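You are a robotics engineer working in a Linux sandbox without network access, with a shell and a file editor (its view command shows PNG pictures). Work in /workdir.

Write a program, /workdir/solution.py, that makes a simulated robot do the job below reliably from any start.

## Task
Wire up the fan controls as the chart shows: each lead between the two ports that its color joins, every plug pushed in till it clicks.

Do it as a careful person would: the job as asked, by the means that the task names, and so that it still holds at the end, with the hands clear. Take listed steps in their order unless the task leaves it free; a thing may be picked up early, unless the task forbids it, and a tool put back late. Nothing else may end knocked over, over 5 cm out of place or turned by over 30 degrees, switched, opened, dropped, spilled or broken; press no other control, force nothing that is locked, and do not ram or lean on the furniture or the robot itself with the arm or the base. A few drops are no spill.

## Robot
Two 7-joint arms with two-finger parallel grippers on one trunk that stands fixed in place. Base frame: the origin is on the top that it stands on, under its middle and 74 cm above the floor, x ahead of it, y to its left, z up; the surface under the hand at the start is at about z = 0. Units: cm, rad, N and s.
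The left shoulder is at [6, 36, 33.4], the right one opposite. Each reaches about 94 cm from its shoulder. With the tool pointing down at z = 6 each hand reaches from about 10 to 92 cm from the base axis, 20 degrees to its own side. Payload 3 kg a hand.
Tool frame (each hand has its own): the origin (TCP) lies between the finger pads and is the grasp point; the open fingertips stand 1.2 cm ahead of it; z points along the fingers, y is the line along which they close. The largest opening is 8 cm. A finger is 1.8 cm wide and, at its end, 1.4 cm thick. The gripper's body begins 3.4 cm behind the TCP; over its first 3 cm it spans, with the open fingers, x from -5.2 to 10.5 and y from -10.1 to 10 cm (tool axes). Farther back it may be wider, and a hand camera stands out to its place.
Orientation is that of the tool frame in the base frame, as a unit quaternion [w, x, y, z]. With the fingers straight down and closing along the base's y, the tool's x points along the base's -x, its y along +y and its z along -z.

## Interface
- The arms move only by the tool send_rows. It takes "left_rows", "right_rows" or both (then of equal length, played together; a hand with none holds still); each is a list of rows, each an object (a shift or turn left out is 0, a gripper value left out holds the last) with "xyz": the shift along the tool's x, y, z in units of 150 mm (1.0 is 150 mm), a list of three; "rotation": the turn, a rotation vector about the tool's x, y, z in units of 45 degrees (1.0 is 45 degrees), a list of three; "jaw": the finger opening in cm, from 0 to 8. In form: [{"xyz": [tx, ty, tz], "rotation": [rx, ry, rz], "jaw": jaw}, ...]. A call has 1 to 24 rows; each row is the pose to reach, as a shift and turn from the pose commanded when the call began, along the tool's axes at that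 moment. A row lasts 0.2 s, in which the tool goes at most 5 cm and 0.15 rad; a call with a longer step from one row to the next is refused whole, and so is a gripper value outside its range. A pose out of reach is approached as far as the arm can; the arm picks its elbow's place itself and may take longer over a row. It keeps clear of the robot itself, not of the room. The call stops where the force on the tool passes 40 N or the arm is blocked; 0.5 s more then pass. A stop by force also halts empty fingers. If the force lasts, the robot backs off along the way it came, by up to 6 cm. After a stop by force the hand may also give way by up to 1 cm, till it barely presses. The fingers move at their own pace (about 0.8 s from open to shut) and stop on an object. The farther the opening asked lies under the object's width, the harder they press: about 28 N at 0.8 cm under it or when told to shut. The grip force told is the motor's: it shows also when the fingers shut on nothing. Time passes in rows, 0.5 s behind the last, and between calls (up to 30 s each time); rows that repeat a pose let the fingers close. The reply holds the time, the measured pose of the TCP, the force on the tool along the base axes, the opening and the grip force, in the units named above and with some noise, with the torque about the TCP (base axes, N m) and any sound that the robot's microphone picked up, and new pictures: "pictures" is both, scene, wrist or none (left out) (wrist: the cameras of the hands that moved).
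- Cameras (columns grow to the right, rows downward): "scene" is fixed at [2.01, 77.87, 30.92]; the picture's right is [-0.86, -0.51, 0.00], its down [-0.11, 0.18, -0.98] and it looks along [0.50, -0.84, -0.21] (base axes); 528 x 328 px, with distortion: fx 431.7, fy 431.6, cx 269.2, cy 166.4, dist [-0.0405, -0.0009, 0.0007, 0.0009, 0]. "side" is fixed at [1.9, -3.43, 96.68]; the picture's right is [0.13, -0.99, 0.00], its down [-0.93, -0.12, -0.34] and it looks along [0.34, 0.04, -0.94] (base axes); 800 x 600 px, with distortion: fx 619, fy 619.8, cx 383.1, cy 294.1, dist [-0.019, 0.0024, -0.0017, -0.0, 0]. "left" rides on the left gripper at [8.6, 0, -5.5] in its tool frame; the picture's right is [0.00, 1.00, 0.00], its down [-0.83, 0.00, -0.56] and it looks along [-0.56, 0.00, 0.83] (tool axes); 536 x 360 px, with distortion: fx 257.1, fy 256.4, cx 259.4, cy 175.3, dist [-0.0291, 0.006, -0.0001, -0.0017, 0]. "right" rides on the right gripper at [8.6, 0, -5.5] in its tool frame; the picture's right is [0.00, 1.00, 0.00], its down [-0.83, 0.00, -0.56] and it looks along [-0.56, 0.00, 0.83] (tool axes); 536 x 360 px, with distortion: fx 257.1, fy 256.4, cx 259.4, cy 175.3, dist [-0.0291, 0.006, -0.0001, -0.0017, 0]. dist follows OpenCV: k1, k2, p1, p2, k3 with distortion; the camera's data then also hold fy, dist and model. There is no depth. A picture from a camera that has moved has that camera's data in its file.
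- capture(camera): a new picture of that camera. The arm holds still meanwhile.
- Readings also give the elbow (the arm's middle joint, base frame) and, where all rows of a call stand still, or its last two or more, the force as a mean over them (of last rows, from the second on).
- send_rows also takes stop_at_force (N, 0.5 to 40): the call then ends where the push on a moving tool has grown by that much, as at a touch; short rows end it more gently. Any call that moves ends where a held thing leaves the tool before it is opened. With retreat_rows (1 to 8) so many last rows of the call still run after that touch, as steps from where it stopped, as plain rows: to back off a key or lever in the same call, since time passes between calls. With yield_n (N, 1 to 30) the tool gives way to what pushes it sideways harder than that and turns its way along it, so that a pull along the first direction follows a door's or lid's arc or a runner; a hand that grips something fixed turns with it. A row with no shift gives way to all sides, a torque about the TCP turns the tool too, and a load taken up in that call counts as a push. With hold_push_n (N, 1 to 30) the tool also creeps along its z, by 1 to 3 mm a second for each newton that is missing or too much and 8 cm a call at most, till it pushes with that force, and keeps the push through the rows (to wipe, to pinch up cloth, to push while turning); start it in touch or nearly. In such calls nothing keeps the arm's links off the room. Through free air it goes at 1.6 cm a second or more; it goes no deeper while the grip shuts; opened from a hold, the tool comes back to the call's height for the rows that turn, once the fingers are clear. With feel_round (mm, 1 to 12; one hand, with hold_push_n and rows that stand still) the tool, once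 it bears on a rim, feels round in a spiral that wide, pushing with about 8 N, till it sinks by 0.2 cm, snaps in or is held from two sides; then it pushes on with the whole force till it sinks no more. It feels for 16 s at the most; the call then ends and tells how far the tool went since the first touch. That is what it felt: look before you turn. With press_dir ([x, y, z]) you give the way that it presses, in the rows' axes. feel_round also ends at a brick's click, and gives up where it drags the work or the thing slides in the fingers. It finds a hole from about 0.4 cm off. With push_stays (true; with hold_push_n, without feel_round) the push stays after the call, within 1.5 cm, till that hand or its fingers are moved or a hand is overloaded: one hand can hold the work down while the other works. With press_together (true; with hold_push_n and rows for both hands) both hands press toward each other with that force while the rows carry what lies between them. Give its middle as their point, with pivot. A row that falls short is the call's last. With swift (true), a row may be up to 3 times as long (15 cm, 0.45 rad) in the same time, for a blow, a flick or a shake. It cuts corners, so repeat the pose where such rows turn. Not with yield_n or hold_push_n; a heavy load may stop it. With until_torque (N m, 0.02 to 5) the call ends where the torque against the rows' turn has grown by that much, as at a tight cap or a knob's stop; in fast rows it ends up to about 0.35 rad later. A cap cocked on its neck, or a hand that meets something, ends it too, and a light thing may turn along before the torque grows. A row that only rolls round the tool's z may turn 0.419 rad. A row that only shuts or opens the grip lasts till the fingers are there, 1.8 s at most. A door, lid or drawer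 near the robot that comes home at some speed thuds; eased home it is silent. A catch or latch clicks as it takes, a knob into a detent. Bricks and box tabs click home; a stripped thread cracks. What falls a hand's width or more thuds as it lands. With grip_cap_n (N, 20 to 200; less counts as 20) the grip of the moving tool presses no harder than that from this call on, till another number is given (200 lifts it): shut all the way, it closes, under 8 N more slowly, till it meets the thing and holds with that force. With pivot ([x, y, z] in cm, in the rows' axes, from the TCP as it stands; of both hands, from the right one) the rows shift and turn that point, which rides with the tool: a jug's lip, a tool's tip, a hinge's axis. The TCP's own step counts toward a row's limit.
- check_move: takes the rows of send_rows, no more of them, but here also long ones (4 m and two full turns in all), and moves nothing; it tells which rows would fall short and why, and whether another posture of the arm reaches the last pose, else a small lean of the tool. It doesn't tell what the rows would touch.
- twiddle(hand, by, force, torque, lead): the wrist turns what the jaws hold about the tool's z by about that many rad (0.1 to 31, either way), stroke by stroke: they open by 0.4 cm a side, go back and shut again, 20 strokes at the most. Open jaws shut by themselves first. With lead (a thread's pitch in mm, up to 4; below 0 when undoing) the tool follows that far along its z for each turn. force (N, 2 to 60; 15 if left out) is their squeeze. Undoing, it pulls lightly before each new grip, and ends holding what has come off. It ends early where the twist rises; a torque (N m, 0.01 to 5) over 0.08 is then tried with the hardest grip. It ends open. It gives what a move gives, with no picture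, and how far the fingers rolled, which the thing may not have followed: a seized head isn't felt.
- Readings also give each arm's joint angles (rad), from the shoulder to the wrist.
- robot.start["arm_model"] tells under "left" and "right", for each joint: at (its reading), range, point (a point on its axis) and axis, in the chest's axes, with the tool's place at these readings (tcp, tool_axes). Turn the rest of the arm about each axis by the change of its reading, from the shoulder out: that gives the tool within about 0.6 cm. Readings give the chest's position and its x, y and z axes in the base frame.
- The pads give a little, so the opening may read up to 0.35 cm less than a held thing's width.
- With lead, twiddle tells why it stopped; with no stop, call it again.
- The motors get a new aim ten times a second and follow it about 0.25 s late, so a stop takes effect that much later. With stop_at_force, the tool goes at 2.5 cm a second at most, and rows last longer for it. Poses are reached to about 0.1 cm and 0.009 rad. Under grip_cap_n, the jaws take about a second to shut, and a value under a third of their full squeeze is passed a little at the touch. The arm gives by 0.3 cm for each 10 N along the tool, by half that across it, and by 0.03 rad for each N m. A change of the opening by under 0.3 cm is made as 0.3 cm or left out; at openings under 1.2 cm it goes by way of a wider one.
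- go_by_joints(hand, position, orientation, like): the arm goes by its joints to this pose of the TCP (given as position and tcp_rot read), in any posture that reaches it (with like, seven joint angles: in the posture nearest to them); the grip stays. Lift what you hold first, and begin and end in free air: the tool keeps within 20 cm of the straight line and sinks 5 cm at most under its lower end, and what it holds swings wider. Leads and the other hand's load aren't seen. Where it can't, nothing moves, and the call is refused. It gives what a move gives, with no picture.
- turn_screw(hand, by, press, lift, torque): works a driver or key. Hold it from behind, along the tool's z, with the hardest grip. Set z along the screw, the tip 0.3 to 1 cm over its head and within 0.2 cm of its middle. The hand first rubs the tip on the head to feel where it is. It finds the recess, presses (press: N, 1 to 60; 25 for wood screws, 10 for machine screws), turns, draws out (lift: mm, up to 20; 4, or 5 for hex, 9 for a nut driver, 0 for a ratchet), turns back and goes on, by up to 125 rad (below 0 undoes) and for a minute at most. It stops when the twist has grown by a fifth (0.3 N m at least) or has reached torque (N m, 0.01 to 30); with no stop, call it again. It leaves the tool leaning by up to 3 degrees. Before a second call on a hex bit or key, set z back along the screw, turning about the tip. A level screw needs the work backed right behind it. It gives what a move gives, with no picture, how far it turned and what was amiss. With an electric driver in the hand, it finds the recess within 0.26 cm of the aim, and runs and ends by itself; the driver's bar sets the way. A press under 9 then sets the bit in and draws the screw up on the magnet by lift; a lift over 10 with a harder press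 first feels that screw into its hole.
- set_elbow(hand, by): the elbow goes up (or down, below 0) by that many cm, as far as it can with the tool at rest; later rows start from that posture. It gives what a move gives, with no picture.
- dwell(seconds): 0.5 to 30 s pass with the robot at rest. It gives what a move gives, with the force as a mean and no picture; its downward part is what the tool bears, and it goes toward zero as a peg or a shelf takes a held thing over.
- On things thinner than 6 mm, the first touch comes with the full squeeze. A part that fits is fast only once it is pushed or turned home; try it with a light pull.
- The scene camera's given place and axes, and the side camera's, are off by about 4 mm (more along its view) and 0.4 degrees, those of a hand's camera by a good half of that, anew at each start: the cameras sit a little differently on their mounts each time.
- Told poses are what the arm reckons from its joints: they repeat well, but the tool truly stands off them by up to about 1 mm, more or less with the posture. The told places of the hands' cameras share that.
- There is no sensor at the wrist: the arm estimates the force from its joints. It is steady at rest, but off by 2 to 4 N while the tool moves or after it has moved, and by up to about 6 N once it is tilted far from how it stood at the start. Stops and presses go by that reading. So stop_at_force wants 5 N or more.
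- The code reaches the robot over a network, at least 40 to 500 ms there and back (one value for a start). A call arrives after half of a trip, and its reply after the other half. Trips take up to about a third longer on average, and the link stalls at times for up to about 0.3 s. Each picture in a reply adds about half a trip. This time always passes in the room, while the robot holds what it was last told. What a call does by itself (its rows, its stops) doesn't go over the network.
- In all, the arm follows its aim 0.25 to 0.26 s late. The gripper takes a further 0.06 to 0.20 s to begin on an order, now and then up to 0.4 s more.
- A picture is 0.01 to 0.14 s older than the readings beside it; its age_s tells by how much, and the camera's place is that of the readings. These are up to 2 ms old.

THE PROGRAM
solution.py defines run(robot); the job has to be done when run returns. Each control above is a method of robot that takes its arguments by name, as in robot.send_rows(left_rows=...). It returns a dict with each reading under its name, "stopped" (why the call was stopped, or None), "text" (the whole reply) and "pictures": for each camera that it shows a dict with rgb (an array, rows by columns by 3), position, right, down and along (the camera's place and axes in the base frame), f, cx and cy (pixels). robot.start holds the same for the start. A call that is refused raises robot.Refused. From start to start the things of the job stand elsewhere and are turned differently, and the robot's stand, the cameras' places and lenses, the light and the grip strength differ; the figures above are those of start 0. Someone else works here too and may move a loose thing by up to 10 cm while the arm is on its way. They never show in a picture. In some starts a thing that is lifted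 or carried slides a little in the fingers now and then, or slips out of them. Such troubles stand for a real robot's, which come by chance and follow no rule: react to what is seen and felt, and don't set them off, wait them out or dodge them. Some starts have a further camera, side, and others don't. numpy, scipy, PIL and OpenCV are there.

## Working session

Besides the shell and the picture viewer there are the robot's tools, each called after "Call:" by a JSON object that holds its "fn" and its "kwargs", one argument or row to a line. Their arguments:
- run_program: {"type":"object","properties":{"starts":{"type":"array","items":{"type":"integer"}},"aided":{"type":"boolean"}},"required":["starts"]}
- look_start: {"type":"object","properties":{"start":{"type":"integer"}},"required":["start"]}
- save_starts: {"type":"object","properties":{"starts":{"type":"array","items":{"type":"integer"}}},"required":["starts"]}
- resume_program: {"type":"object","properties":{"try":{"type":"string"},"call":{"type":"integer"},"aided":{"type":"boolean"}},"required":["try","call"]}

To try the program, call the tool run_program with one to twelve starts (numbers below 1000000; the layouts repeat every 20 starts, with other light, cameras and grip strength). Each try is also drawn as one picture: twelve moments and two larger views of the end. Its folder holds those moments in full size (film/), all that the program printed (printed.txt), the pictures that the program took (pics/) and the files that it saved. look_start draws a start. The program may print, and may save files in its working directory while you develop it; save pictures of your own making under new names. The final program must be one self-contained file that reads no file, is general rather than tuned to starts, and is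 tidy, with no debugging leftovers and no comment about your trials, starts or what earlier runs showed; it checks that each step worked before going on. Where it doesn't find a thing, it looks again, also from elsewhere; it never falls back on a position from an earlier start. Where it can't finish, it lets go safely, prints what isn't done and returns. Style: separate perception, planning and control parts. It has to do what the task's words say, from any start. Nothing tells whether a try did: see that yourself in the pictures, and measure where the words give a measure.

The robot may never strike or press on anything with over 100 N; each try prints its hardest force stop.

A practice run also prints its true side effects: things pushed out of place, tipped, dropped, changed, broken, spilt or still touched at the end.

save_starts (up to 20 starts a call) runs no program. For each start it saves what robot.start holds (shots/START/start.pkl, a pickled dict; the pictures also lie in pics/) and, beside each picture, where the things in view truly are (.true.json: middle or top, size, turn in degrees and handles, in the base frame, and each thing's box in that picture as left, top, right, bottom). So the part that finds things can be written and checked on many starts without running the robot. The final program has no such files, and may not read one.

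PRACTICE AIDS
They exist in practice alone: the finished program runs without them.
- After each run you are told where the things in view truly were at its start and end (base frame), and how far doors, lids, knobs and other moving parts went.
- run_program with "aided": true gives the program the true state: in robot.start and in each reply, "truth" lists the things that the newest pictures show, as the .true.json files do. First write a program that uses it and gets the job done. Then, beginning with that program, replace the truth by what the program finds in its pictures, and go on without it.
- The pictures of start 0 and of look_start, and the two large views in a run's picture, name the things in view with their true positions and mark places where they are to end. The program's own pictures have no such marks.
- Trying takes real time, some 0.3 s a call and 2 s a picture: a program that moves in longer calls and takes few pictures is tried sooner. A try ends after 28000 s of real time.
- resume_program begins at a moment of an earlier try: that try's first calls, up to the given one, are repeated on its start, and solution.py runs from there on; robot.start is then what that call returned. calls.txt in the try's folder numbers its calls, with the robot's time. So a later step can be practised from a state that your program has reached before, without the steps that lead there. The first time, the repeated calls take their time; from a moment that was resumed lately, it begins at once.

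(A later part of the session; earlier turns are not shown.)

```bash
cd /workdir && cat src/20_planning.py
```

```text
# ----------------------------------------------------------------------------
# Planning
#
# A pose is (x, y, z, yaw, lean). At yaw 0 and lean 0 the fingers point down and the
# camera is on the robot's side; lean tips the fingers towards the camera's side.
# ----------------------------------------------------------------------------

CAMERA = np.array([8.6, 0, -5.5])
LOOK_DOWN = rad(34)             # the lean at which the camera looks straight down
GRIP_ANGLE = rad(72)            # between the fingers and a held plug
GRIP_REAR = np.array([0.88, 0, 0.62])   # a held plug's rear end, in the tool's frame
GRIP_OPENING = 2.4
TRAVEL_HEIGHT = 26.0
TETHER = 27.0                   # how far apart the two plugs of a lead may be carried
WALLS = (72.5, -53.5)           # the table's far edge and its right edge
SIDES = {"left": 1, "right": -1}


def attitude(pose):
    """The tool's axes as columns, for one pose or many."""
    yaw, lean = pose[..., 3], pose[..., 4]
    cy, sy, cl, sl = np.cos(yaw), np.sin(yaw), np.cos(lean), np.sin(lean)
    rows = [[-cy * cl, -sy, -cy * sl], [-sy * cl, cy, -sy * sl], [sl, 0 * sl, -cl]]
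    return np.moveaxis(np.array(rows), (0, 1), (-2, -1))


def pose_with(tool_point, place, yaw, lean):
    """The pose that brings a point of the tool to that place."""
    pose = np.array([0, 0, 0, yaw, lean], float)
    pose[:3] = place - attitude(pose) @ tool_point
    return pose


def shifted(pose, shift, yaw=0.0, lean=0.0):
    return pose + np.append(shift, (yaw, lean))


def fill_in(poses, step=3.0, turn=0.11):
    """The poses with as many between them as keep the steps that short."""
    path = [np.asarray(poses[0], float)]
    for goal in poses[1:]:
        change = goal - path[-1]
        count = int(max(np.linalg.norm(change[:3]) / step, np.linalg.norm(change[3:]) / turn)) + 1
        path += list(path[-1] + np.outer(np.arange(1, count + 1) / count, change))


def yaw_for(side, yaw):
    """The same yaw within the turn that this arm's wrist can make."""
    middle = -side * rad(100)
    return middle + wrap(yaw - middle)


def nominal_hold(colour):
    axis = np.array([-np.sin(GRIP_ANGLE), 0, np.cos(GRIP_ANGLE)])
    return Plug(colour, GRIP_REAR + PLUG_HALF * axis, axis)


def grip_pose(side, plug):
    dip = np.clip(np.arcsin(-plug.axis[2]), 0, None)
    return pose_with(GRIP_REAR, plug.rear, yaw_for(side, bearing(plug.axis)),
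                     dip + GRIP_ANGLE - np.pi / 2)


def seat_pose(hold, port, yaw, tilt=0.0):
    """The pose in which the held plug is home in the port."""
    lean = np.arctan2(-hold.axis[0], hold.axis[2]) - tilt
    return pose_with(hold.tip, port - PIN * Z, yaw, lean)


class Chain:
    """An arm's kinematics. Like the robot, it follows a path with the least joint motion."""

    def __init__(self, start, hand):
        model, chest = start["arm_model"][hand], np.array(start["chest axes"]).T
        self.side = SIDES[hand]
        self.home, self.limits = np.array(model["at"]), np.array(model["range"])
        self.points = np.array(model["point"]) @ chest.T + start["chest position"]
        self.axes = np.array([unit(chest @ axis) for axis in model["axis"]])
        self.tcp = chest @ model["tcp"] + start["chest position"]
        self.tool = chest @ np.array(model["tool_axes"]).T
        self.crosses = np.array([np.cross(np.eye(3), axis) for axis in self.axes])

    def forward(self, joints):
        """The tool's place and axes, and each joint's point and axis."""
        angles = (joints - self.home)[:, None, None]
        turns = (np.eye(3) + np.sin(angles) * self.crosses
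                 + (1 - np.cos(angles)) * self.crosses @ self.crosses)
        turn, shift, points, axes = np.eye(3), np.zeros(3), np.empty((7, 3)), np.empty((7, 3))
        for i in range(7):
            points[i], axes[i] = turn @ self.points[i] + shift, turn @ self.axes[i]
            turn = turn @ turns[i]
            shift = points[i] - turn @ self.points[i]
        return turn @ self.tcp + shift, turn @ self.tool, points, axes

    def solve(self, joints, pose):
        """The joints nearest to these that reach the pose well within their limits, or None."""
        goal = attitude(pose)
        for _ in range(8):
            tcp, tool, points, axes = self.forward(joints)
            twist = goal @ tool.T
            twist = (twist - twist.T)[(2, 0, 1), (1, 2, 0)] / 2
            error = np.concatenate([(pose[:3] - tcp) / 100, twist])
            if np.abs(error).max() < 4e-3:
                slack = np.minimum(joints - self.limits[:, 0], self.limits[:, 1] - joints)
                return joints if slack.min() > 0.07 and slack[3] > 0.08 and joints[3] > 0.55 else None
            jacobian = np.vstack([np.cross(axes, tcp - points).T / 100, axes.T])
            joints = joints + jacobian.T @ np.linalg.solve(jacobian @ jacobian.T + 1e-4 * np.eye(6), error)
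        return None

    def balls(self, joints):
        """Balls (x, y, z, radius) that cover the arm from its foot to its wrist."""
        _, _, points, axes = self.forward(joints)
        shoulder, elbow, wrist = points[0], points[3], points[5]
        back = axes[4] * np.sign(axes[4] @ (elbow - wrist))
        inner = -self.side * axes[5]
        parts = [(wrist, 5), (wrist + 8 * inner, 5), (wrist + 9 * (back + inner), 3.5),
                 (wrist + 17 * back + 5 * inner, 5), (wrist + 23 * back, 6), (wrist + 31 * back, 6),
                 (elbow + 4 * axes[3], 6.5), (elbow - 4 * axes[3], 6.5),
                 ((shoulder + points[2]) / 2, 8), (shoulder, 11), (shoulder - 15 * Z, 8),
                 (shoulder - 29 * Z, 11)]
        return np.array([(*centre, radius) for centre, radius in parts])


# Points (x, y, z, room to keep) on the hand, its camera, the box under it and the wrist.
HAND = np.vstack([
    grid((-2.2, 2.2), np.linspace(-10.1, 10.1, 9), (-3.4, -5.6, -7.8, -10), (0.25,)),
    grid((-5.2,), (-3, -1, 1, 3), (-4.65, -6.5, -8.4), (0.25,)),
    grid((9.7,), (-1.6, 0, 1.6), (-5.0,), (0.3,)), grid((11.1, 7.6), (-1.6, 0, 1.6), (-6.8,), (0.3,)),
    grid((0,), (-7, 7), (-12.5,), (3.0,)),
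    [(5, 0, -7.5, 1.5), (0, 0, -13.5, 4.8), (0, 0, -17, 4.8), (0, 0, -21, 5.2), (0, 0, -24.7, 5.3)]])


def finger_points(opening):
    sides = np.array([-1, 1])[:, None]
    return np.vstack([
        grid((-0.9, 0.9), (sides * (opening / 2 + np.array([0.1, 1.4]))).ravel(), (1.2,), (0.1,)),
        grid((-1.1, 1.1), (sides * (opening / 2 + 2.0)).ravel(), (-1.2,), (0.1,))])


class Room:
    """What the arm must keep clear of."""

    def __init__(self, balls, ports=None, chart=None, filled=()):
        self.balls, self.ports, self.chart, self.filled = balls, ports, chart, list(filled)

    def with_filled(self, port):
        return Room(self.balls, self.ports, self.chart, self.filled + [port])

    def distance(self, points):
        x, y, z = np.moveaxis(points, -1, 0)
        gaps = [z, WALLS[0] - x, y - WALLS[1], np.hypot(x, y) - 5,
                box_distance(points, (-6, -6, 0), (9, 6, 10))]
        gaps += [np.linalg.norm(points - ball[:3], axis=-1) - ball[3] for ball in self.balls
                 if box_distance(ball[:3], *self._bounds(points)) < ball[3] + 12]
        if self.chart is not None:
            gaps.append(self.chart.distance(points) - 0.3)
        if self.ports is not None:
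            gaps += self._fittings(points)
        return np.minimum.reduce(gaps)

    @staticmethod
    def _bounds(points):
        flat = points.reshape(-1, 3)
        return flat.min(axis=0), flat.max(axis=0)

    def _fittings(self, points):
        def post(centre, radius, height):
            side = np.linalg.norm(points[..., :2] - centre[:2], axis=-1) - radius
            above = points[..., 2] - height
            return np.where(np.minimum(side, above) > 0, np.hypot(side, above), np.maximum(side, above))

        left = unit(self.ports[0] - self.ports[8])
        axes = np.array([np.cross(left, Z), left, Z])
        local, ports = points @ axes.T, self.ports @ axes.T
        gaps = [box_distance(local, ports[last] - (BOX_HALF_DEPTH, reach, 9),
                             ports[first] + (BOX_HALF_DEPTH, reach, 0)) for first, last, reach in BOXES]
        motor, lamp = self.ports[8] - 7.4 * left, self.ports[9] - 6.8 * left
        gaps += [post(motor, 4.5, 4.3), post(motor, 1.0, 5.6), post(lamp, 4.2, 2.6), post(lamp, 3.0, 4.6)]
        return gaps + [post(self.ports[port], PLUG_RADIUS + 0.5, BOX_TOP + 5) for port in self.filled]

    def hand_room(self, poses, opening, hold=None):
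        """For each pose, the room left round the hand; below zero it touches something."""
        poses = np.atleast_2d(poses)
        fingers = finger_points(opening)
        parts = np.vstack([fingers, HAND] + ([np.append(hold.tip, 0.2)] if hold else []))
        points = poses[:, None, :3] + parts[:, :3] @ attitude(poses).transpose(0, 2, 1)
        points[:, :len(fingers), 2] += 0.45
        room = self.distance(points) - parts[:, 3]
        room[:, :len(fingers)] = np.where(room[:, :len(fingers)] < 0, room[:, :len(fingers)], 9)
        return room.min(axis=1)


@dataclass
class Mover:
    """An arm in a posture, for trying out paths."""
    chain: Chain
    joints: np.ndarray
    pose: np.ndarray

    def after(self, room, poses, opening=GRIP_OPENING, hold=None):
        """The arm after it has gone through the poses; None if it can't or would touch something."""
        path = fill_in([self.pose, *poses], step=2.0, turn=0.08)
        rooms = room.hand_room(path, opening, hold)
        if rooms[1:].min() < min(rooms[0] - 0.1, 0):
            return None
        joints, balls = self.joints, []
        for pose in [*path[2:-1:3], path[-1]]:
            joints = self.chain.solve(joints, pose)
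            if joints is None:
                return None
            balls.append(self.chain.balls(joints)[:8])
        balls = np.array(balls)
        if (room.distance(balls[..., :3]) - balls[..., 3]).min() < 0.5:
            return None
        return Mover(self.chain, joints, path[-1])

    def first(self, room, paths, opening=GRIP_OPENING, hold=None):
        """The first of the paths that is free, and the arm after it; else (None, None)."""
        for path in paths:
            mover = self.after(room, path, opening, hold)
            if mover:
                return path, mover
        return None, None

    def route(self, room, goal, opening=GRIP_OPENING):
        """A free way to the goal that passes over the leads, and the arm after it."""
        def raised(pose, height, lean=None):
            return np.array([*pose[:2], max(pose[2], height), pose[3], pose[4] if lean is None else lean])

        middle = np.array([40, -5 * self.chain.side, 30, (self.pose[3] + goal[3]) / 2, 0])
        up, down = raised(self.pose, TRAVEL_HEIGHT), raised(goal, TRAVEL_HEIGHT)
        paths = [[up, down, goal], [up, middle, down, goal],
                 [raised(self.pose, TRAVEL_HEIGHT, 0), middle, raised(goal, TRAVEL_HEIGHT, 0), goal],
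                 [raised(self.pose, 18), middle, raised(goal, 18), goal]]
        return self.first(room, paths, opening)


def park_pose(side):
    return np.array([24, 36 * side, 48, 0, 0], float)


def survey_poses(side):
    """From where the camera sees the whole work area, each part at least twice."""
    return [pose_with(CAMERA, (42, -17 * side, 38), rad(20) * side, LOOK_DOWN),
            pose_with(CAMERA, (35, 0, 38), 0, LOOK_DOWN - rad(6)),
            pose_with(CAMERA, (42, 20 * side, 38), 0, LOOK_DOWN)]


def search_poses(side):
    """From where the camera sees past the work area's edges and beside the chart."""
    return [pose_with(CAMERA, place, rad(yaw), rad(lean)) for place, yaw, lean in
            (((44, 36 * side, 34), -30 * side, 0), ((30, 30 * side, 36), 0, 34),
             ((26, 0, 36), -40 * side, 20), ((44, -30 * side, 34), -20 * side, 0),
             ((36, -22 * side, 34), -80 * side, 10))]


def calibration_poses(side, ports):
    """Two nearer views of the ports from other sides than the survey's."""
    middle = ports[4]
    return [pose_with(CAMERA, middle + (4, 4 * side, 30), -rad(90) * side, rad(15)),
            pose_with(CAMERA, middle + (8, -12 * side, 28), -rad(165) * side, rad(20))]


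def close_poses(grip):
    """Poses from which to look at a plug before taking it, the best first."""
    target = grip[:3] * (1, 1, 0) + max(grip[2] - 1.4, 0) * Z
    return [pose_with(CAMERA, target - back * heading(grip[3]) + height * Z, grip[3], rad(lean))
            for back, height, lean in ((1, 19, 22), (4, 19, 10), (7, 18, 0), (1, 25, 22), (9, 22, -5))]


def footprint(pose, opening, reach=0.0):
    """Points just over the ground under the fingertips."""
    sides = np.array([-1, 1])[:, None] * np.arange(opening / 2 - reach, opening / 2 + 1.55, 0.15)
    local = grid(np.arange(-1.0, 1.01, 0.2), sides.ravel(), (1.2,))
    return pose[:3] + local @ attitude(pose).T


def clutter(views, pose, opening, reach=0.0):
    """How much of other leads lies where the fingers come down, as an area."""
    points = footprint(pose, opening, reach)
    points[:, 2] = max(points[:, 2].min(), CABLE_RADIUS) + 0.05
    return 0.03 * (cable_cover(views, points) > 0.6).sum()


def hover_poses(seat):
    """Where the held plug waits before the port, and where its pin is just over it."""
    return shifted(seat, 3.6 * heading(seat[3]) + 7.5 * Z), shifted(seat, (PIN + 0.6) * Z)


def retreat_paths(seat):
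    """Ways out from a seated plug, the longest first."""
    away = heading(seat[3])
    return [[shifted(seat, back * away + rise * Z, lean=-rad(less)),
             shifted(seat, (back + 7) * away + (rise + 9) * Z, lean=-rad(20)),
             shifted(seat, (back + 10) * away + (rise + 18) * Z, lean=-rad(45))]
            for back, rise, less in ((5, 1.6, 0), (4, 2.0, 3), (3, 2.2, 6), (2.4, 2.5, 9))]


def seat_options(side, room, hold, port, towards):
    """Free poses for seating the held plug, each with a cost, the best first.

    towards is where the lead runs to from the port; the hand should stay out of its way.
    """
    yaws = yaw_for(side, rad(np.arange(-100, 101, 10)))
    options = []
    for tilt in (0, 4, -4, 8):
        seats = np.array([seat_pose(hold, room.ports[port], yaw, rad(tilt)) for yaw in yaws])
        rooms = np.min([room.hand_room(seats + np.append(lift * Z, (0, 0)), 1.3) for lift in (0, 1.6)], axis=0)
        for seat, space in zip(seats, rooms):
            if space > 0.05:
                apart = abs(wrap(bearing(towards - room.ports[port]) - seat[3]))
                cost = (1.2 * max(rad(75) - apart, 0) + 0.5 * abs(seat[3]) + 0.1 * abs(tilt)
                        + 0.8 * max(0.7 - space, 0))
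                options.append((cost, seat))
    return sorted(options, key=lambda option: option[0])


def carry_paths(start, wait, anchor=None, by=None):
    """Ways for a lifted plug to where it waits before its port."""
    for height, back, lean in ((0, 6, 30), (3, 5, 35), (0, 3, 20), (8, 6, 35), (8, 1, 30)):
        before = shifted(wait, back * heading(wait[3]) + height * Z, lean=-rad(lean))
        if anchor is not None:
            before[:3] = within(before[:3], anchor, TETHER)
        if by is None:
            yield [before, wait]
        else:
            yield [np.array([*by[:2], start[2], *(start[3:] + before[3:]) / 2]), before, wait]


def within(point, anchor, reach):
    """The nearest point at the same height that is within reach of the anchor."""
    offset = (point - anchor) * (1, 1, 0)
    room = np.sqrt(max(reach**2 - (point[2] - anchor[2])**2, 25))
    return point - offset * max(1 - room / max(np.linalg.norm(offset), 1e-6), 0)


def lift_paths(grip, anchor=None):
    """Ways up from the grip, to where the camera sees the held plug before the table."""
    back = -heading(grip[3])
    for height, lean in ((10, 15), (10, -5), (15, 15), (6, -15)):
        top = np.array([*(grip[:3] + 2 * back + height * Z), grip[3], rad(lean)])
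        if anchor is not None:
            top[:3] = within(top[:3], anchor, TETHER)
        yield [shifted(grip, 0.5 * back + 3.5 * Z), top]


def plan_seating(mover, room, hold, port, towards, anchor=None, by=None):
    """The cost, the way to the port and the seat pose for a held plug; None if there is none."""
    for cost, seat in seat_options(mover.chain.side, room, hold, port, towards)[:10]:
        wait, hover = hover_poses(seat)
        path, there = mover.first(room, carry_paths(mover.pose, wait, anchor, by), 1.3, hold)
        seated = there and there.after(room, [hover, seat], 1.3)
        if seated and seated.first(room, retreat_paths(seat))[0]:
            return cost, path, seat
    return None


@dataclass
class Scene:
    """What is known of the work."""
    ports: np.ndarray
    wiring: tuple               # the colour that belongs in each port
    chart: Chart
    filled: set = field(default_factory=set)
    plugs: list = field(default_factory=list)       # the loose ones
    views: list = field(default_factory=list)
    setbacks: list = field(default_factory=list)    # (kind of step, colour, place)

    def ports_of(self, colour):
        return [port for port, wanted in enumerate(self.wiring) if wanted == colour]

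    def anchor(self, colour):
        """Where the lead leaves its seated plug, if it has one."""
        for port in self.ports_of(colour):
            if port in self.filled:
                return self.ports[port] + (2 * PLUG_HALF + BOOT) * Z
        return None

    def mate(self, plug):
        return next((other for other in self.plugs
                     if other.colour == plug.colour and other is not plug), None)

    def failures(self, kind, plug):
        return sum(entry[:2] == (kind, plug.colour) and np.linalg.norm(entry[2] - plug.centre) < 2.5
                   for entry in self.setbacks)


@dataclass
class Move:
    """Take a plug to a port, or, with no port, push it to where it can be taken."""
    cost: float
    hand: str
    plug: Plug
    port: int = None
    towards: np.ndarray = None  # where the lead's other end will be
    by: np.ndarray = None       # a point to carry the plug past, which lays the other end there
    stroke: list = None         # the poses of a push


def pick_room(room, plug):
    """The room left round a hand that takes this plug."""
    grip = grip_pose(1, plug)
    return room.hand_room([grip, shifted(grip, 3.5 * Z)], GRIP_OPENING).min()


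def landings(scene, room, plug, port):
    """Where the lead's other plug may be laid while this one goes to the port.

    Yields a cost, the other plug's place and the point, if any, to carry this one past.
    """
    mate, target = scene.mate(plug), scene.ports[port] * (1, 1, 0)
    if mate is None:
        yield 2.0, plug.centre - 30 * plug.axis, None
        return
    start = mate.centre * (1, 1, 0)
    after = room.with_filled(port)
    options = [(within(start, target, 25.5), None)]
    for ahead in (38, 41, 44):
        aside = np.sqrt(24**2 - (ahead - target[0])**2) * np.sign(start[1] - target[1])
        place = np.array([ahead, target[1] + aside, 0])
        drag = place - start
        if np.linalg.norm(drag) > 3 and unit(drag) @ unit((plug.centre - start) * (1, 1, 0)) > 0.85:
            options.append((place, place + 32 * unit(drag)))
    for place, by in options:
        away = unit(place - target)
        axis = away if by is None else unit(away + unit(place - by))
        space = pick_room(after, Plug(plug.colour, place + PLUG_RADIUS * Z, axis))
        bent = max(22 - np.linalg.norm(place - target), 0) + 4 * (1 - away @ mate.axis)
        yield 0.25 * bent + np.clip(0.4 - 0.6 * space, 0, 1.2) + 0.3 * (by is not None), place, by


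def shuts_out(scene, room, port):
    """Whether a plug in this port would leave no way into another empty port."""
    hold, after = nominal_hold(""), room.with_filled(port)
    return any(not seat_options(1, after, hold, other, scene.ports[port])
               for other in range(len(scene.ports)) if other != port and other not in scene.filled
               and np.linalg.norm(scene.ports[other] - scene.ports[port]) < 25)


def seating_moves(scene, room, plug, blocked):
    anchor = scene.anchor(plug.colour)
    cost = (3 * clutter(scene.views, grip_pose(1, plug), GRIP_OPENING, 0.3)
            + 1.5 * scene.failures("take", plug) + 0.04 * abs(plug.centre[0] - 33)
            + (0 if anchor is None else -2.0))
    ports = scene.ports_of(plug.colour)
    for port in set(ports) - scene.filled - blocked:
        if anchor is not None:
            yield Move(cost, "", plug, port, anchor)
            continue
        for extra, place, by in landings(scene, room, plug, port):
            yield Move(cost + extra + 3 * bool(blocked & set(ports)), "", plug, port, place, by)


def pushing_moves(scene, room, plug):
    """Pushes with shut fingers that bring the plug to where it can be taken."""
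    if plug.centre[2] > 2.2:
        return
    level = unit(plug.axis * (1, 1, 0))
    others = [colour for colour in COLOURS if colour != plug.colour]
    for sense, length in product((-1, 1), (2.5, 4, 6, 8, 11)):
        way = sense * np.cross(Z, level)
        moved = Plug(plug.colour, plug.centre + length * way, plug.axis)
        space = pick_room(room, moved)
        if space < 0.15:
            continue
        swept = (plug.centre * (1, 1, 0) + CABLE_RADIUS * Z
                 + grid(np.arange(-1.4, 1.5, 0.4), np.arange(0.7, length + 2.6, 0.2)) @ [level, way])
        piled = 0.08 * (cable_cover(scene.views, swept, others) > 0.6).sum()
        spare = pick_room(room, Plug(plug.colour, moved.centre - 1.2 * way, plug.axis))
        for flip, lean in product((0, np.pi), (-12, 0, 15)):
            yaw = bearing(way) + flip
            tip = plug.centre * (1, 1, 0) - 0.3 * level - (PLUG_RADIUS + 1.15) * way
            start = pose_with(np.array([0, 0, 1.2]), tip + (0.9 * abs(np.sin(rad(lean))) + 0.08) * Z,
                              yaw, rad(lean))
            stroke = [start, shifted(start, (length + 0.25) * way)]
            tight = room.hand_room(fill_in([shifted(start, 5 * Z), *stroke]), 0).min()
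            if tight > -0.3:
                yield Move(2.0 + 2 * piled + 0.05 * length + 0.8 * (spare < 0.15) + 0.01 * abs(lean)
                           + 3 * clutter(scene.views, start, 0) + 4 * max(-tight, 0)
                           + 0.04 * abs(plug.centre[0] - 33) + 1.0 * scene.failures("push", plug)
                           - 2.0 * (scene.anchor(plug.colour) is not None), "", plug, stroke=stroke)


def plan_taking(mover, room, plug):
    """The pose to look at the plug from, and the arm holding it; (None, None) if it can't."""
    grip = grip_pose(mover.chain.side, plug)
    for look in close_poses(grip):
        _, there = mover.route(room, look)
        holding = there and there.after(room, [shifted(grip, 3.5 * Z), grip])
        if holding:
            return look, holding
    return None, None


def stroke_for(side, stroke):
    return [np.array([*pose[:3], yaw_for(side, pose[3]), pose[4]]) for pose in stroke]


def is_feasible(scene, move, mover, room):
    if move.stroke:
        stroke = stroke_for(mover.chain.side, move.stroke)
        _, there = mover.route(room, shifted(stroke[0], 5 * Z), 0)
        there = there and Mover(there.chain, there.chain.solve(there.joints, stroke[0]), stroke[0])
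        return bool(there and there.joints is not None and there.after(room, stroke[1:], 0))
    _, holding = plan_taking(mover, room, move.plug)
    anchor = scene.anchor(move.plug.colour)
    lifted = holding and holding.first(room, lift_paths(holding.pose, anchor), 1.3)[1]
    return bool(lifted and plan_seating(lifted, room, nominal_hold(move.plug.colour), move.port,
                                        move.towards, anchor, move.by))


def choose_move(scene, arms):
    """The cheapest move that an arm can make. arms: hand -> (Mover, Room), the ready one first."""
    room = Room([], scene.ports, scene.chart, scene.filled)
    blocked = {port for port in range(len(scene.ports))
               if port not in scene.filled and shuts_out(scene, room, port)}
    moves = []
    for plug in scene.plugs:
        free = pick_room(room, plug) > 0
        if free:
            moves += seating_moves(scene, room, plug, blocked)
        if not free or scene.failures("take", plug) or clutter(scene.views, grip_pose(1, plug), GRIP_OPENING, 0.3):
            moves += sorted(pushing_moves(scene, room, plug), key=lambda move: move.cost)[:8]
    for move in sorted(moves, key=lambda move: move.cost):
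        yaw = wrap(move.stroke[0][3] if move.stroke else bearing(move.plug.axis))
        for hand in sorted(arms, key=lambda hand: rad(25) < SIDES[hand] * yaw):
            if is_feasible(scene, move, *arms[hand]):
                move.hand = hand
                return move
    return None
```

```bash
cd /workdir && cat src/30_control.py src/90_debug.py
```

```text
# ----------------------------------------------------------------------------
# Control
# ----------------------------------------------------------------------------

class Setback(Exception):
    """A step didn't work; the job goes on from a fresh look."""


class Arm:
    """One arm, with its gripper and its camera."""

    def __init__(self, job, hand):
        self.job, self.hand, self.side = job, hand, SIDES[hand]
        self.chain = Chain(job.readings, hand)
        self.mount = self.tint = self.pads = self.rest = None

    def read(self, name):
        return np.array(self.job.readings[f"{self.hand}_{name}"], float)

    @property
    def axes(self):
        return Rotation.from_quat(np.roll(self.read("tcp_rot"), -1)).as_matrix()

    @property
    def pose(self):
        axes = self.axes
        yaw = yaw_for(self.side, bearing(axes[:, 1]) - np.pi / 2)
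        return np.array([*self.read("position"), yaw, np.arctan2(axes[2, 0], -axes[2, 2])])

    @property
    def mover(self):
        return Mover(self.chain, self.read("joint angles"), self.pose)

    def send(self, rows, **options):
        self.job.note(self.job.robot.send_rows(**{f"{self.hand}_rows": rows}, **options))
        return self.job.readings["stopped"]

    def rows_to(self, poses):
        position, axes = self.read("position"), self.axes
        return [{"xyz": list((pose[:3] - position) @ axes / 15),
                 "rotation": list(Rotation.from_matrix(axes.T @ attitude(pose)).as_rotvec() / rad(45))}
                for pose in poses]

    def follow(self, poses, opening=None, step=4.0, turn=0.11):
        """Go through the poses in free air."""
        path = fill_in([self.pose, *poses], step, turn)[1:]
        for first in range(0, len(path), 22):
            part = path[first:first + 22]
            rows = self.rows_to(part)
            if opening is not None:
                rows[0]["jaw"] = opening
            stopped = self.send(rows)
            error = self.pose - part[-1]
            if stopped or np.linalg.norm(error[:3]) > 0.6 or np.abs(wrap(error[3:])).max() > 0.04:
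                raise Setback(f"the {self.hand} arm was held up: {stopped or 'it fell short'}")

    def feel(self, pose, force=6, step=0.2):
        """Go slowly towards the pose; tell whether the hand touched something on the way."""
        path = fill_in([self.pose, pose], step)[1:]
        return any(self.send(self.rows_to(path[first:first + 24]), stop_at_force=force)
                   for first in range(0, len(path), 24))

    def nudge(self, shift, count=2):
        """Shift the commanded pose, whatever the hand bears on."""
        return self.send([{"xyz": list(shift @ self.axes / 15)}] * count)

    def set_jaw(self, opening):
        self.send([{"jaw": opening}])
        return float(self.read("width"))

    def look(self):
        picture = self.job.robot.capture(camera=self.hand)["pictures"][self.hand]
        view = View(picture, self.read("position"), self.axes, float(self.read("width")), self.tint)
        if self.mount is not None:
            view.remount(self.mount)
        return view


class Job:
    def __init__(self, robot):
        self.robot, self.readings = robot, robot.start
        self.arms = {hand: Arm(self, hand) for hand in SIDES}
        self.arm = self.arms["left"]
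        self.cameras = [np.append(picture["position"], 9) for name, picture
                        in robot.start["pictures"].items() if name not in SIDES]
        self.scene = None
        self.sounds = ""

    def note(self, reply):
        self.readings = reply
        self.sounds += str(reply.get("heard") or "")

    def room(self, arm=None, parked=False):
        """What this arm must keep clear of, the other one being where it is or parked."""
        other = next(each for each in self.arms.values() if each is not (arm or self.arm))
        joints = other.rest if parked else other.read("joint angles")
        tcp, tool, _, _ = other.chain.forward(joints)
        hand = [np.append(tcp + tool @ point, 7) for point in ((0, -6, -5), (0, 6, -5), (6, 0, -6), (0, 0, -22))]
        balls = [*self.cameras, *other.chain.balls(joints), *hand]
        scene = self.scene
        return Room(balls, scene.ports, scene.chart, scene.filled) if scene else Room(balls)

    def travel(self, goal, opening=None):
        width = opening if opening is not None else float(self.arm.read("width"))
        path, _ = self.arm.mover.route(self.room(), goal, width)
        if path is None:
            raise Setback(f"the {self.arm.hand} arm finds no free way")
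        self.arm.follow(path, opening)

    def park(self, arm):
        """Take the arm out of the other's way, into the same posture each time."""
        goal = park_pose(arm.side)
        up = arm.pose
        up[2] = max(up[2], 36)
        path, _ = arm.mover.first(self.room(arm), [[up, goal], [goal]], 8)
        arm.follow(path or arm.mover.route(self.room(arm), goal, 8)[0] or [up, goal], 8)
        if arm.rest is None:
            arm.rest = arm.read("joint angles")
        elif np.abs(arm.read("joint angles") - arm.rest).max() > 0.25:
            self.note(self.robot.go_by_joints(
                hand=arm.hand, position=list(arm.read("position")),
                orientation=list(arm.read("tcp_rot")), like=list(arm.rest)))

    def use(self, hand):
        if self.arm.hand != hand:
            self.park(self.arm)
            self.arm = self.arms[hand]

    def views_from(self, poses, opening=8):
        views = []
        for pose in sorted(poses, key=lambda pose: pose[1], reverse=self.arm.pose[1] > 0):
            if self.arm.mover.route(self.room(), pose)[0]:
                self.travel(pose, opening)
                views.append(self.arm.look())
        return views

    def get_ready(self):
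        """Find the ports and the chart, read the chart and get to know both cameras."""
        for arm in self.arms.values():
            self.park(arm)
        views = self.views_from(survey_poses(self.arm.side))
        ports, chart = find_ports(views), find_chart(views)
        if ports is None or chart is None:
            views += self.views_from(search_poses(self.arm.side))
            ports, chart = find_ports(views), find_chart(views)
        if ports is None or chart is None:
            raise Setback("the ports or the chart can't be found")
        self.scene = Scene(ports, (), chart)
        self.learn_camera(views)
        self.scene.wiring = self.read_wiring()
        self.use("right")
        self.learn_camera(self.views_from(survey_poses(self.arm.side)))

    def learn_camera(self, views):
        arm, scene = self.arm, self.scene
        arm.tint = np.median([view.table_tint for view in views], axis=0)
        views = views + self.views_from(calibration_poses(arm.side, scene.ports))
        arm.mount, scene.ports = calibrate(views, scene.ports)
        self.travel(np.array([40, 42 * (arm.side > 0) - 12 * (arm.side < 0), 28, 0, rad(70) * (arm.side < 0) + rad(15) * (arm.side > 0)]), 1.25)
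        arm.set_jaw(1.25)
        arm.pads = pad_mask(arm.look())

    def read_wiring(self):
        chart = self.scene.chart
        for back, aside, height, lean in ((9, 0, 38, 0), (14, 3, 38, -8), (6, -3, 42, 5), (18, 0, 34, -18)):
            place = chart.foot + (-back, aside, height)
            for view in self.views_from([pose_with(CAMERA, place, 0, rad(lean))]):
                wiring = read_chart(view, find_chart([view], chart) or chart)
                if wiring:
                    return wiring
        raise Setback("the chart can't be read")

    def survey(self, thorough=False):
        """Look at the whole work: the chart, the seated plugs and the loose ones."""
        scene, side = self.scene, self.arm.side
        views = self.views_from(survey_poses(side) + (search_poses(side) if thorough else []))
        scene.chart = find_chart(views, scene.chart) or find_chart(views) or scene.chart
        for view in views:
            view.hide(scene.chart.corners())
        scene.views, scene.plugs = views, []
        for colour in COLOURS:
            ports = scene.ports_of(colour)
            seats = [scene.ports[port] + PLUG_HALF * Z for port in ports if port in scene.filled]
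            if len(seats) < 2:
                scene.plugs += find_plugs(views, colour, seats)[:2 - len(seats)]

    def take(self, plug):
        """Look at the plug from close by, grip it and lift it. Returns how it is held."""
        arm, room = self.arm, self.room()
        look, _ = plan_taking(arm.mover, room, plug)
        if look is None:
            raise Setback("the plug is out of reach")
        self.travel(look, GRIP_OPENING)
        views = [arm.look()]
        plug = self.refind(views + self.scene.views, views, plug)
        above = shifted(grip_pose(arm.side, plug), 3.5 * Z)
        if not arm.mover.after(room, [above]):
            raise Setback("there is no room over the plug")
        arm.follow([above])
        views.append(arm.look())
        plug = self.refind(views, views[1:], plug)
        grip = grip_pose(arm.side, plug)
        if room.hand_room(grip, GRIP_OPENING)[0] < -0.4:
            raise Setback("there is no room round the plug")
        arm.follow([shifted(grip, 2.2 * Z), shifted(grip, 1.0 * Z)], step=1.5)
        if arm.feel(shifted(grip, -0.4 * Z)):
            arm.nudge(0.08 * Z, 1)
        if arm.pose[2] > grip[2] + 0.55:
            raise Setback("the fingers came down on something")
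        width = arm.set_jaw(0)
        if not 1.0 < width < 1.4:
            raise Setback(f"the fingers shut at {width:.2f} cm, which is not the plug")
        hold = Plug(plug.colour, (plug.centre - arm.read("position")) @ arm.axes * (1, 0, 1),
                    unit(plug.axis @ arm.axes * (1, 0, 1)))
        path, _ = arm.mover.first(room, lift_paths(arm.pose, self.scene.anchor(plug.colour)), 1.3)
        if path is None:
            raise Setback("there is no way up")
        arm.follow(path, step=1.5, turn=0.08)
        return self.check_hold(hold)

    def refind(self, views, fresh, plug):
        found = fit_plug(views, plug)
        if fit_plug(fresh, found, rounds=(0.0,)).match < 0.55:
            raise Setback("the plug is no longer where it was")
        return found

    def check_hold(self, hold):
        if not 1.0 < self.arm.read("width") < 1.4:
            raise Setback("the plug has slipped out")
        self.view = self.arm.look()
        seen = find_held(self.view, self.arm.pads, hold)
        return seen if seen.match > 0.6 else hold

    def seat(self, move, hold):
        """Carry the held plug to its port and push it home."""
        arm, room, scene = self.arm, self.room(), self.scene
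        anchor = scene.anchor(hold.colour)
        plan = (plan_seating(arm.mover, room, hold, move.port, move.towards, anchor, move.by)
                or plan_seating(arm.mover, room, hold, move.port, move.towards, anchor))
        if plan is None:
            raise Setback("the plug can't be brought to its port as it is held")
        _, path, seat = plan
        tilt = np.arctan2(-hold.axis[0], hold.axis[2]) - seat[4]
        arm.follow(path, step=2.0, turn=0.08)
        hold = self.check_hold(hold)
        port, score = find_ring([self.view], scene.ports[move.port], 0.5)
        if score < 0.45 or np.linalg.norm(port - scene.ports[move.port]) > 0.4:
            port = scene.ports[move.port]
        seat = seat_pose(hold, port, seat[3], tilt)
        arm.follow([shifted(seat, (PIN + 2) * Z), hover_poses(seat)[1]], step=1.5)
        hold = self.check_hold(hold)
        seat = seat_pose(hold, port, seat[3], tilt)
        arm.follow([hover_poses(seat)[1]])
        self.push_home(seat)
        scene.filled.add(move.port)
        arm.set_jaw(GRIP_OPENING)
        arm.follow(arm.mover.first(room, retreat_paths(arm.pose))[0] or retreat_paths(arm.pose)[-1], step=2.0)

    def push_home(self, seat):
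        arm = self.arm
        self.sounds = ""
        arm.feel(shifted(seat, 0.1 * Z), force=7, step=0.15)
        if arm.pose[2] > seat[2] + PIN - 0.25 and "snap" not in self.sounds:
            arm.send([{}] * 3, hold_push_n=12, feel_round=6, press_dir=list(-Z @ arm.axes))
        for _ in range(10):
            if "snap" in self.sounds:
                return
            arm.nudge(-0.15 * Z)
            if arm.pose[2] < seat[2] - 0.5:
                break
        if "snap" not in self.sounds:
            raise Setback("the plug didn't click")

    def push(self, move):
        """Push a plug sideways with the shut fingertips."""
        arm = self.arm
        start, end = stroke_for(arm.side, move.stroke)
        self.travel(shifted(start, 5 * Z), 0)
        arm.follow([shifted(start, 1.8 * Z)], step=1.5)
        if arm.feel(shifted(start, -0.4 * Z)):
            arm.nudge(0.1 * Z, 1)
        end[2] = arm.pose[2]
        if end[2] > start[2] + 0.5:
            raise Setback("the fingers came down on something")
        arm.feel(end, force=10, step=0.5)
        back = unit(start[:3] - end[:3])
        arm.follow([shifted(arm.pose, 0.5 * back + 0.3 * Z), shifted(arm.pose, 0.5 * back + 6 * Z)], step=1.5)

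    def let_go(self):
        arm = self.arm
        if arm.read("width") < 2:
            arm.set_jaw(GRIP_OPENING)
        if arm.pose[2] < 15:
            paths = retreat_paths(arm.pose) if arm.pose[4] > rad(45) else []
            path, _ = arm.mover.first(self.room(), paths + [[shifted(arm.pose, 12 * Z)]])
            arm.follow(path or [shifted(arm.pose, 12 * Z)], step=2.0)

    def next_move(self):
        arms = {self.arm.hand: (self.arm.mover, self.room())}
        for hand, arm in self.arms.items():
            arms.setdefault(hand, (arm.mover, self.room(arm, parked=True)))
        return choose_move(self.scene, arms)

    def work(self):
        self.get_ready()
        scene, idle = self.scene, 0
        for _ in range(45):
            self.survey(thorough=idle > 0)
            if len(scene.filled) == len(scene.ports):
                return
            move = self.next_move()
            if move is None:
                idle += 1
                if idle > 2:
                    return
                self.use("left" if self.arm.hand == "right" else "right")
                continue
            idle = 0
            self.use(move.hand)
            try:
                if move.stroke:
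                    scene.setbacks.append(("push", move.plug.colour, move.plug.centre))
                    self.push(move)
                else:
                    scene.setbacks.append(("take", move.plug.colour, move.plug.centre))
                    self.seat(move, self.take(move.plug))
            except Setback as setback:
                print(f"{move.plug.colour} lead: {setback}")
                self.let_go()


def run(robot):
    job = Job(robot)
    try:
        job.work()
    except (Setback, robot.Refused) as problem:
        print(f"Stopped: {problem}")
    job.let_go()
    job.park(job.arm)
    filled = job.scene.filled if job.scene else set()
    missing = [name for port, name in enumerate(PORT_NAMES) if port not in filled]
    print("Not plugged in: " + ", ".join(missing) if missing else "All five leads are plugged in.")


# ---- development only ----
import pickle, time, traceback, builtins
np.set_printoptions(precision=2, suppress=True, linewidth=220)
_LOG = open("dbg.txt", "w"); _J = [None]; _N = [0]; _T = [[]]; _VIEWS = []; _PICS = []
def log(*a):
    builtins.print(f"[{_N[0]}]", *a, file=_LOG, flush=True)
def print(*a):
    log("PRINT", *a); builtins.print(f"[{_N[0]}]", *a)
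class _Robot:
    def __init__(s, r): s._r = r; s.start = r.start; s.Refused = r.Refused
    def __getattr__(s, n):
        def f(**k):
            _N[0] += 1
            rep = getattr(s._r, n)(**k)
            if n == "capture":
                T = rep.get("truth") or []; _T[0] = T if isinstance(T, list) else T["things"]
            elif rep.get("heard") or (rep.get("stopped") and "changed" not in rep["stopped"]):
                log("   heard", rep.get("heard"), "stopped", (rep.get("stopped") or "")[:150])
            if "feel_round" in k: log("   feel_round", [l for l in rep["text"].split("\n") if not l.startswith(("left", "right", "time", "chest"))])
            return rep
        return f
def _true(colour, near):
    T = [t for t in _T[0] if t["name"] == colour + " plug"]
    return min(T, key=lambda t: np.linalg.norm(t["centre"] - near)) if T else None
def _ps(p): return f"{p.colour} {p.centre} yaw {np.degrees(bearing(p.axis)):.0f} dip {np.degrees(np.arcsin(-p.axis[2])):.0f} m {p.match:.2f}"
def _err(p):
    t = _true(p.colour, p.centre)
    return "" if t is None else f" err {p.centre - t['centre']} true dip {90 - t.get('tilt', 0):.0f}"
def _wrap(cls, name, after=None, before=None):
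    old = getattr(cls, name)
    def new(self, *a, **k):
        if before: before(self, *a, **k)
        t = time.process_time(); r = old(self, *a, **k)
        if after: after(self, r, time.process_time() - t, *a, **k)
        return r
    setattr(cls, name, new)
_init = View.__init__
def _vinit(self, picture, *a, **k):
    _init(self, picture, *a, **k); self.call = _N[0]
    _PICS.append(dict(call=_N[0], pic={q: v for q, v in picture.items() if q != "rgb"}, args=a, truth=_T[0], hand=_J[0].arm.hand, mount=_J[0].arm.mount))
View.__init__ = _vinit
def _survey(j, r, t, **k):
    log(f"SURVEY {j.arm.hand} t={j.readings['time']:.0f} cpu {t:.1f} filled {sorted(j.scene.filled)} chart {j.scene.chart.foot[:2]} {np.degrees(j.scene.chart.yaw):.1f} views {[v.call for v in j.scene.views]}")
    for p in j.scene.plugs:
        if not any(o.colour == p.colour and np.linalg.norm(o.centre - p.centre) < 0.6 for o in _VIEWS): log("   ", _ps(p))
    _VIEWS[:] = j.scene.plugs
    want = 10 - len(j.scene.filled)
    if len(j.scene.plugs) != want: log("    MISSING", want - len(j.scene.plugs))
    s = j.scene; _STATES.append(dict(call=_N[0], ports=s.ports, wiring=s.wiring, chart=(s.chart.foot, s.chart.yaw), filled=set(s.filled), plugs=[(p.colour, p.centre, p.axis, p.match) for p in s.plugs], views=[v.call for v in s.views], setbacks=list(s.setbacks), hand=j.arm.hand, readings={k: v for k, v in j.readings.items() if k.startswith(("left", "right"))}, rest={h: a.rest for h, a in j.arms.items()}))
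_STATES = []
_wrap(Job, "survey", _survey)
_wrap(Job, "next_move", lambda j, m, t: log(f"MOVE cpu {t:.1f}", None if m is None else f"{m.hand} cost {m.cost:.1f} {_ps(m.plug)} -> " + (f"push {m.stroke[1][:2] - m.stroke[0][:2]} {np.degrees(m.stroke[0][3:])}" if m.stroke else f"port {m.port} towards {m.towards} by {m.by}")))
_wrap(Job, "refind", lambda j, p, t, *a: log("   refind", _ps(p), _err(p)))
def _hold(j, h, t, h0):
    a = j.arm; w = Plug(h.colour, a.read("position") + a.axes @ h.centre, a.axes @ h.axis)
    log(f"   hold {h.centre} tip {h.tip} th {np.degrees(np.arctan2(-h.axis[0], h.axis[2])):.0f} m {h.match:.2f}{' KEPT' if h is h0 else ''} w {a.read('width')} pose {a.pose[:3]} {np.degrees(a.pose[3:]).round()} dip {np.degrees(np.arcsin(-w.axis[2])):.0f}", _err(w))
_wrap(Job, "check_hold", _hold)
_S = [None]
_wrap(Job, "push_home", lambda j, r, t, seat: _S.__setitem__(0, None), lambda j, seat: _S.__setitem__(0, seat))
_wrap(Arm, "send", lambda a, r, t, rows, **k: _S[0] is not None and log("      push", a.pose[:3] - _S[0][:3], a.read("force"), a.read("width")))
_wrap(Job, "let_go", None, lambda j: _S.__setitem__(0, None))
_wrap(Job, "learn_camera", lambda j, r, t, v: log("camera", j.arm.hand, j.arm.mount[:3], np.degrees(j.arm.mount[3:]), j.scene.ports[[0, 8, 9], :2].ravel(), "pads", j.arm.pads.sum()))
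_wrap(Job, "__init__", lambda j, r, t, robot: _J.__setitem__(0, j))
_run = run
def run(robot):
    t = time.time()
    try: _run(_Robot(robot))
    except Exception:
        log(traceback.format_exc()); builtins.print(traceback.format_exc()[-700:])
    j = _J[0]
    pickle.dump(dict(pics=_PICS, states=_STATES, pads={h: a.pads for h, a in j.arms.items()}), open("dbg.pkl", "wb"))
    builtins.print(f"real {time.time() - t:.0f} s, cpu {time.process_time():.0f} s")
```

Call:
{"fn": "run_program", "kwargs": {
  "starts": [0,12],
  "aided": true
}}

```text
start 0: the program ran to its end; ended at 95 s after 42 calls; force stops 0; side effects: none; picture: runs/012_start0/film.png
truly, at the start (base frame, cm): blue lead middle [34.1, 5.0, 0.3]; blue plug middle [35.3, 23.1, 0.6], turned 176.0 degrees; blue plug middle [33.0, -13.2, 0.6], turned -3.0 degrees; green lead middle [38.2, -1.2, 0.3]; green plug middle [37.4, 17.0, 0.6], turned -178.0 degrees; green plug middle [39.0, -19.4, 0.6], turned 3.0 degrees; red lead middle [43.5, 7.7, 0.3]; red plug middle [45.1, 25.8, 0.6], turned 174.0 degrees; red plug middle [42.0, -10.5, 0.6], turned -4.0 degrees; yellow lead middle [44.5, 0.3, 0.3]; yellow plug middle [45.1, 18.4, 0.6], turned 177.0 degrees; yellow plug middle [44.1, -17.9, 0.6], turned -1.0 degrees; black lead middle [53.2, 0.5, 0.4]; black plug middle [48.8, 17.9, 0.6], turned -169.0 degrees; black plug middle [57.7, -16.8, 0.7], turned 1.0 degrees; wiring chart middle [63.4, 10.7, 13.3], turned -92.0 degrees
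truly, at the end (base frame, cm): blue lead middle [34.1, 5.0, 0.3]; blue plug middle [35.3, 23.1, 0.6], turned 176.0 degrees; blue plug middle [33.0, -13.2, 0.6], turned -3.0 degrees; green lead middle [38.2, -1.2, 0.3]; green plug middle [37.4, 17.0, 0.6], turned -178.0 degrees; green plug middle [39.0, -19.4, 0.6], turned 3.0 degrees; red lead middle [43.5, 7.7, 0.3]; red plug middle [45.1, 25.8, 0.6], turned 174.0 degrees; red plug middle [42.0, -10.5, 0.6], turned -4.0 degrees; yellow lead middle [44.5, 0.3, 0.3]; yellow plug middle [45.1, 18.4, 0.6], turned 177.0 degrees; yellow plug middle [44.1, -17.9, 0.6], turned -1.0 degrees; black lead middle [53.2, 0.5, 0.4]; black plug middle [48.8, 17.9, 0.6], turned -169.0 degrees; black plug middle [57.7, -16.8, 0.7], turned 1.0 degrees
[40] Stopped: the right arm was held up: stopped in row 17 (right hand): the arm was blocked; the commanded pose is now the measured one
Traceback (most recent call last):
  File "solution.py", line 1484, in run
    try: _run(_Robot(robot))
         ~~~~^^^^^^^^^^^^^^^
  File "solution.py", line 1412, in run
    job.park(job.arm)
    ~~~~~~~~^^^^^^^^^
  File "solution.py", line 1189, in park
    arm.follow(path or arm.mover.route(self.room(arm), goal, 8)[0] or [up, goal], 8)
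    ~~~~~~~~~~^^^^^^^^^^^^^^^^^^^^^^^^^^^^^^^^^^^^^^^^^^^^^^^^^^^^^^^^^^^^^^^^^^^^^^
  File "solution.py", line 1128, in follow
    raise Setback(f"the {self.hand} arm was held up: {stopped or 'it fell short'}")
<run_path>.Setback: the right arm was held up: stopped in row 2 (right hand): the arm was blocked; the commanded pose is now the measured one

real 67 s, cpu 11 s

start 12: the program ran to its end; ended at 547 s after 298 calls; force stops 6, the hardest at 45 N; side effects: none; picture: runs/012_start12/film.png
truly, at the start (base frame, cm): blue lead middle [33.2, 1.0, 0.3]; blue plug middle [33.9, 19.1, 0.6], turned 177.0 degrees; blue plug middle [32.7, -17.2, 0.6], turned -1.0 degrees; green lead middle [39.8, 7.3, 0.3]; green plug middle [39.5, 25.5, 0.6], turned -180.0 degrees; green plug middle [40.2, -10.8, 0.6], turned 2.0 degrees; red lead middle [42.9, 0.9, 0.3]; red plug middle [43.2, 19.1, 0.6], turned 179.0 degrees; red plug middle [42.9, -17.3, 0.6], turned 0.0 degrees; yellow lead middle [46.1, 1.0, 0.3]; yellow plug middle [46.2, 19.2, 0.6], turned 179.0 degrees; yellow plug middle [46.2, -17.2, 0.6], turned 1.0 degrees; black lead middle [49.7, 1.0, 0.3]; black plug middle [49.8, 19.2, 0.6], turned 179.0 degrees; black plug middle [49.8, -17.2, 0.6], turned 1.0 degrees; wiring chart middle [62.3, -0.8, 13.3], turned -91.0 degrees
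truly, at the end (base frame, cm): blue lead middle [27.3, -3.8, 3.0]; blue plug middle [23.0, 11.9, 4.0], turned -33.0 degrees; blue plug middle [36.5, -19.1, 0.7], turned -149.0 degrees; green lead middle [24.1, -0.9, 2.5]; green plug middle [35.8, 12.5, 0.8], turned -40.0 degrees; green plug middle [13.7, -14.5, 0.6], turned 171.0 degrees; red lead middle [26.8, 7.5, 2.9]; red plug middle [20.6, 20.8, 1.0], turned -53.0 degrees; red plug middle [40.8, -3.3, 0.7], turned -117.0 degrees; yellow lead middle [44.8, 1.1, 0.3]; yellow plug middle [46.5, 19.2, 0.7], turned -1.0 degrees; yellow plug middle [42.0, -16.9, 0.6], turned 172.0 degrees; black lead middle [49.7, 1.0, 0.3]; black plug middle [49.8, 19.2, 0.6], turned 179.0 degrees; black plug middle [49.8, -17.2, 0.6], turned 1.0 degrees
[67] blue lead: the plug didn't click
[101] blue lead: the plug didn't click
[135] blue lead: the plug didn't click
[169] blue lead: the plug didn't click
[185] red lead: the fingers came down on something
[221] green lead: the plug didn't click
[258] red lead: the plug didn't click
^^^^^^^^^^^^^^^^^^^^
  File "solution.py", line 363, in best_of
    scores = ((2 * seen - 1) * signs).mean(axis=1)
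    rcount = _count_reduce_items(arr, axis, keepdims=keepdims, where=where)
    items *= arr.shape[mu.normalize_axis_index(ax, arr.ndim)]
                       ~~~~~~~~~~~~~~~~~~~~~~~^^^^^^^^^^^^^^
numpy.exceptions.AxisError: axis 1 is out of bounds for array of dimension 1

real 604 s, cpu 92 s
```

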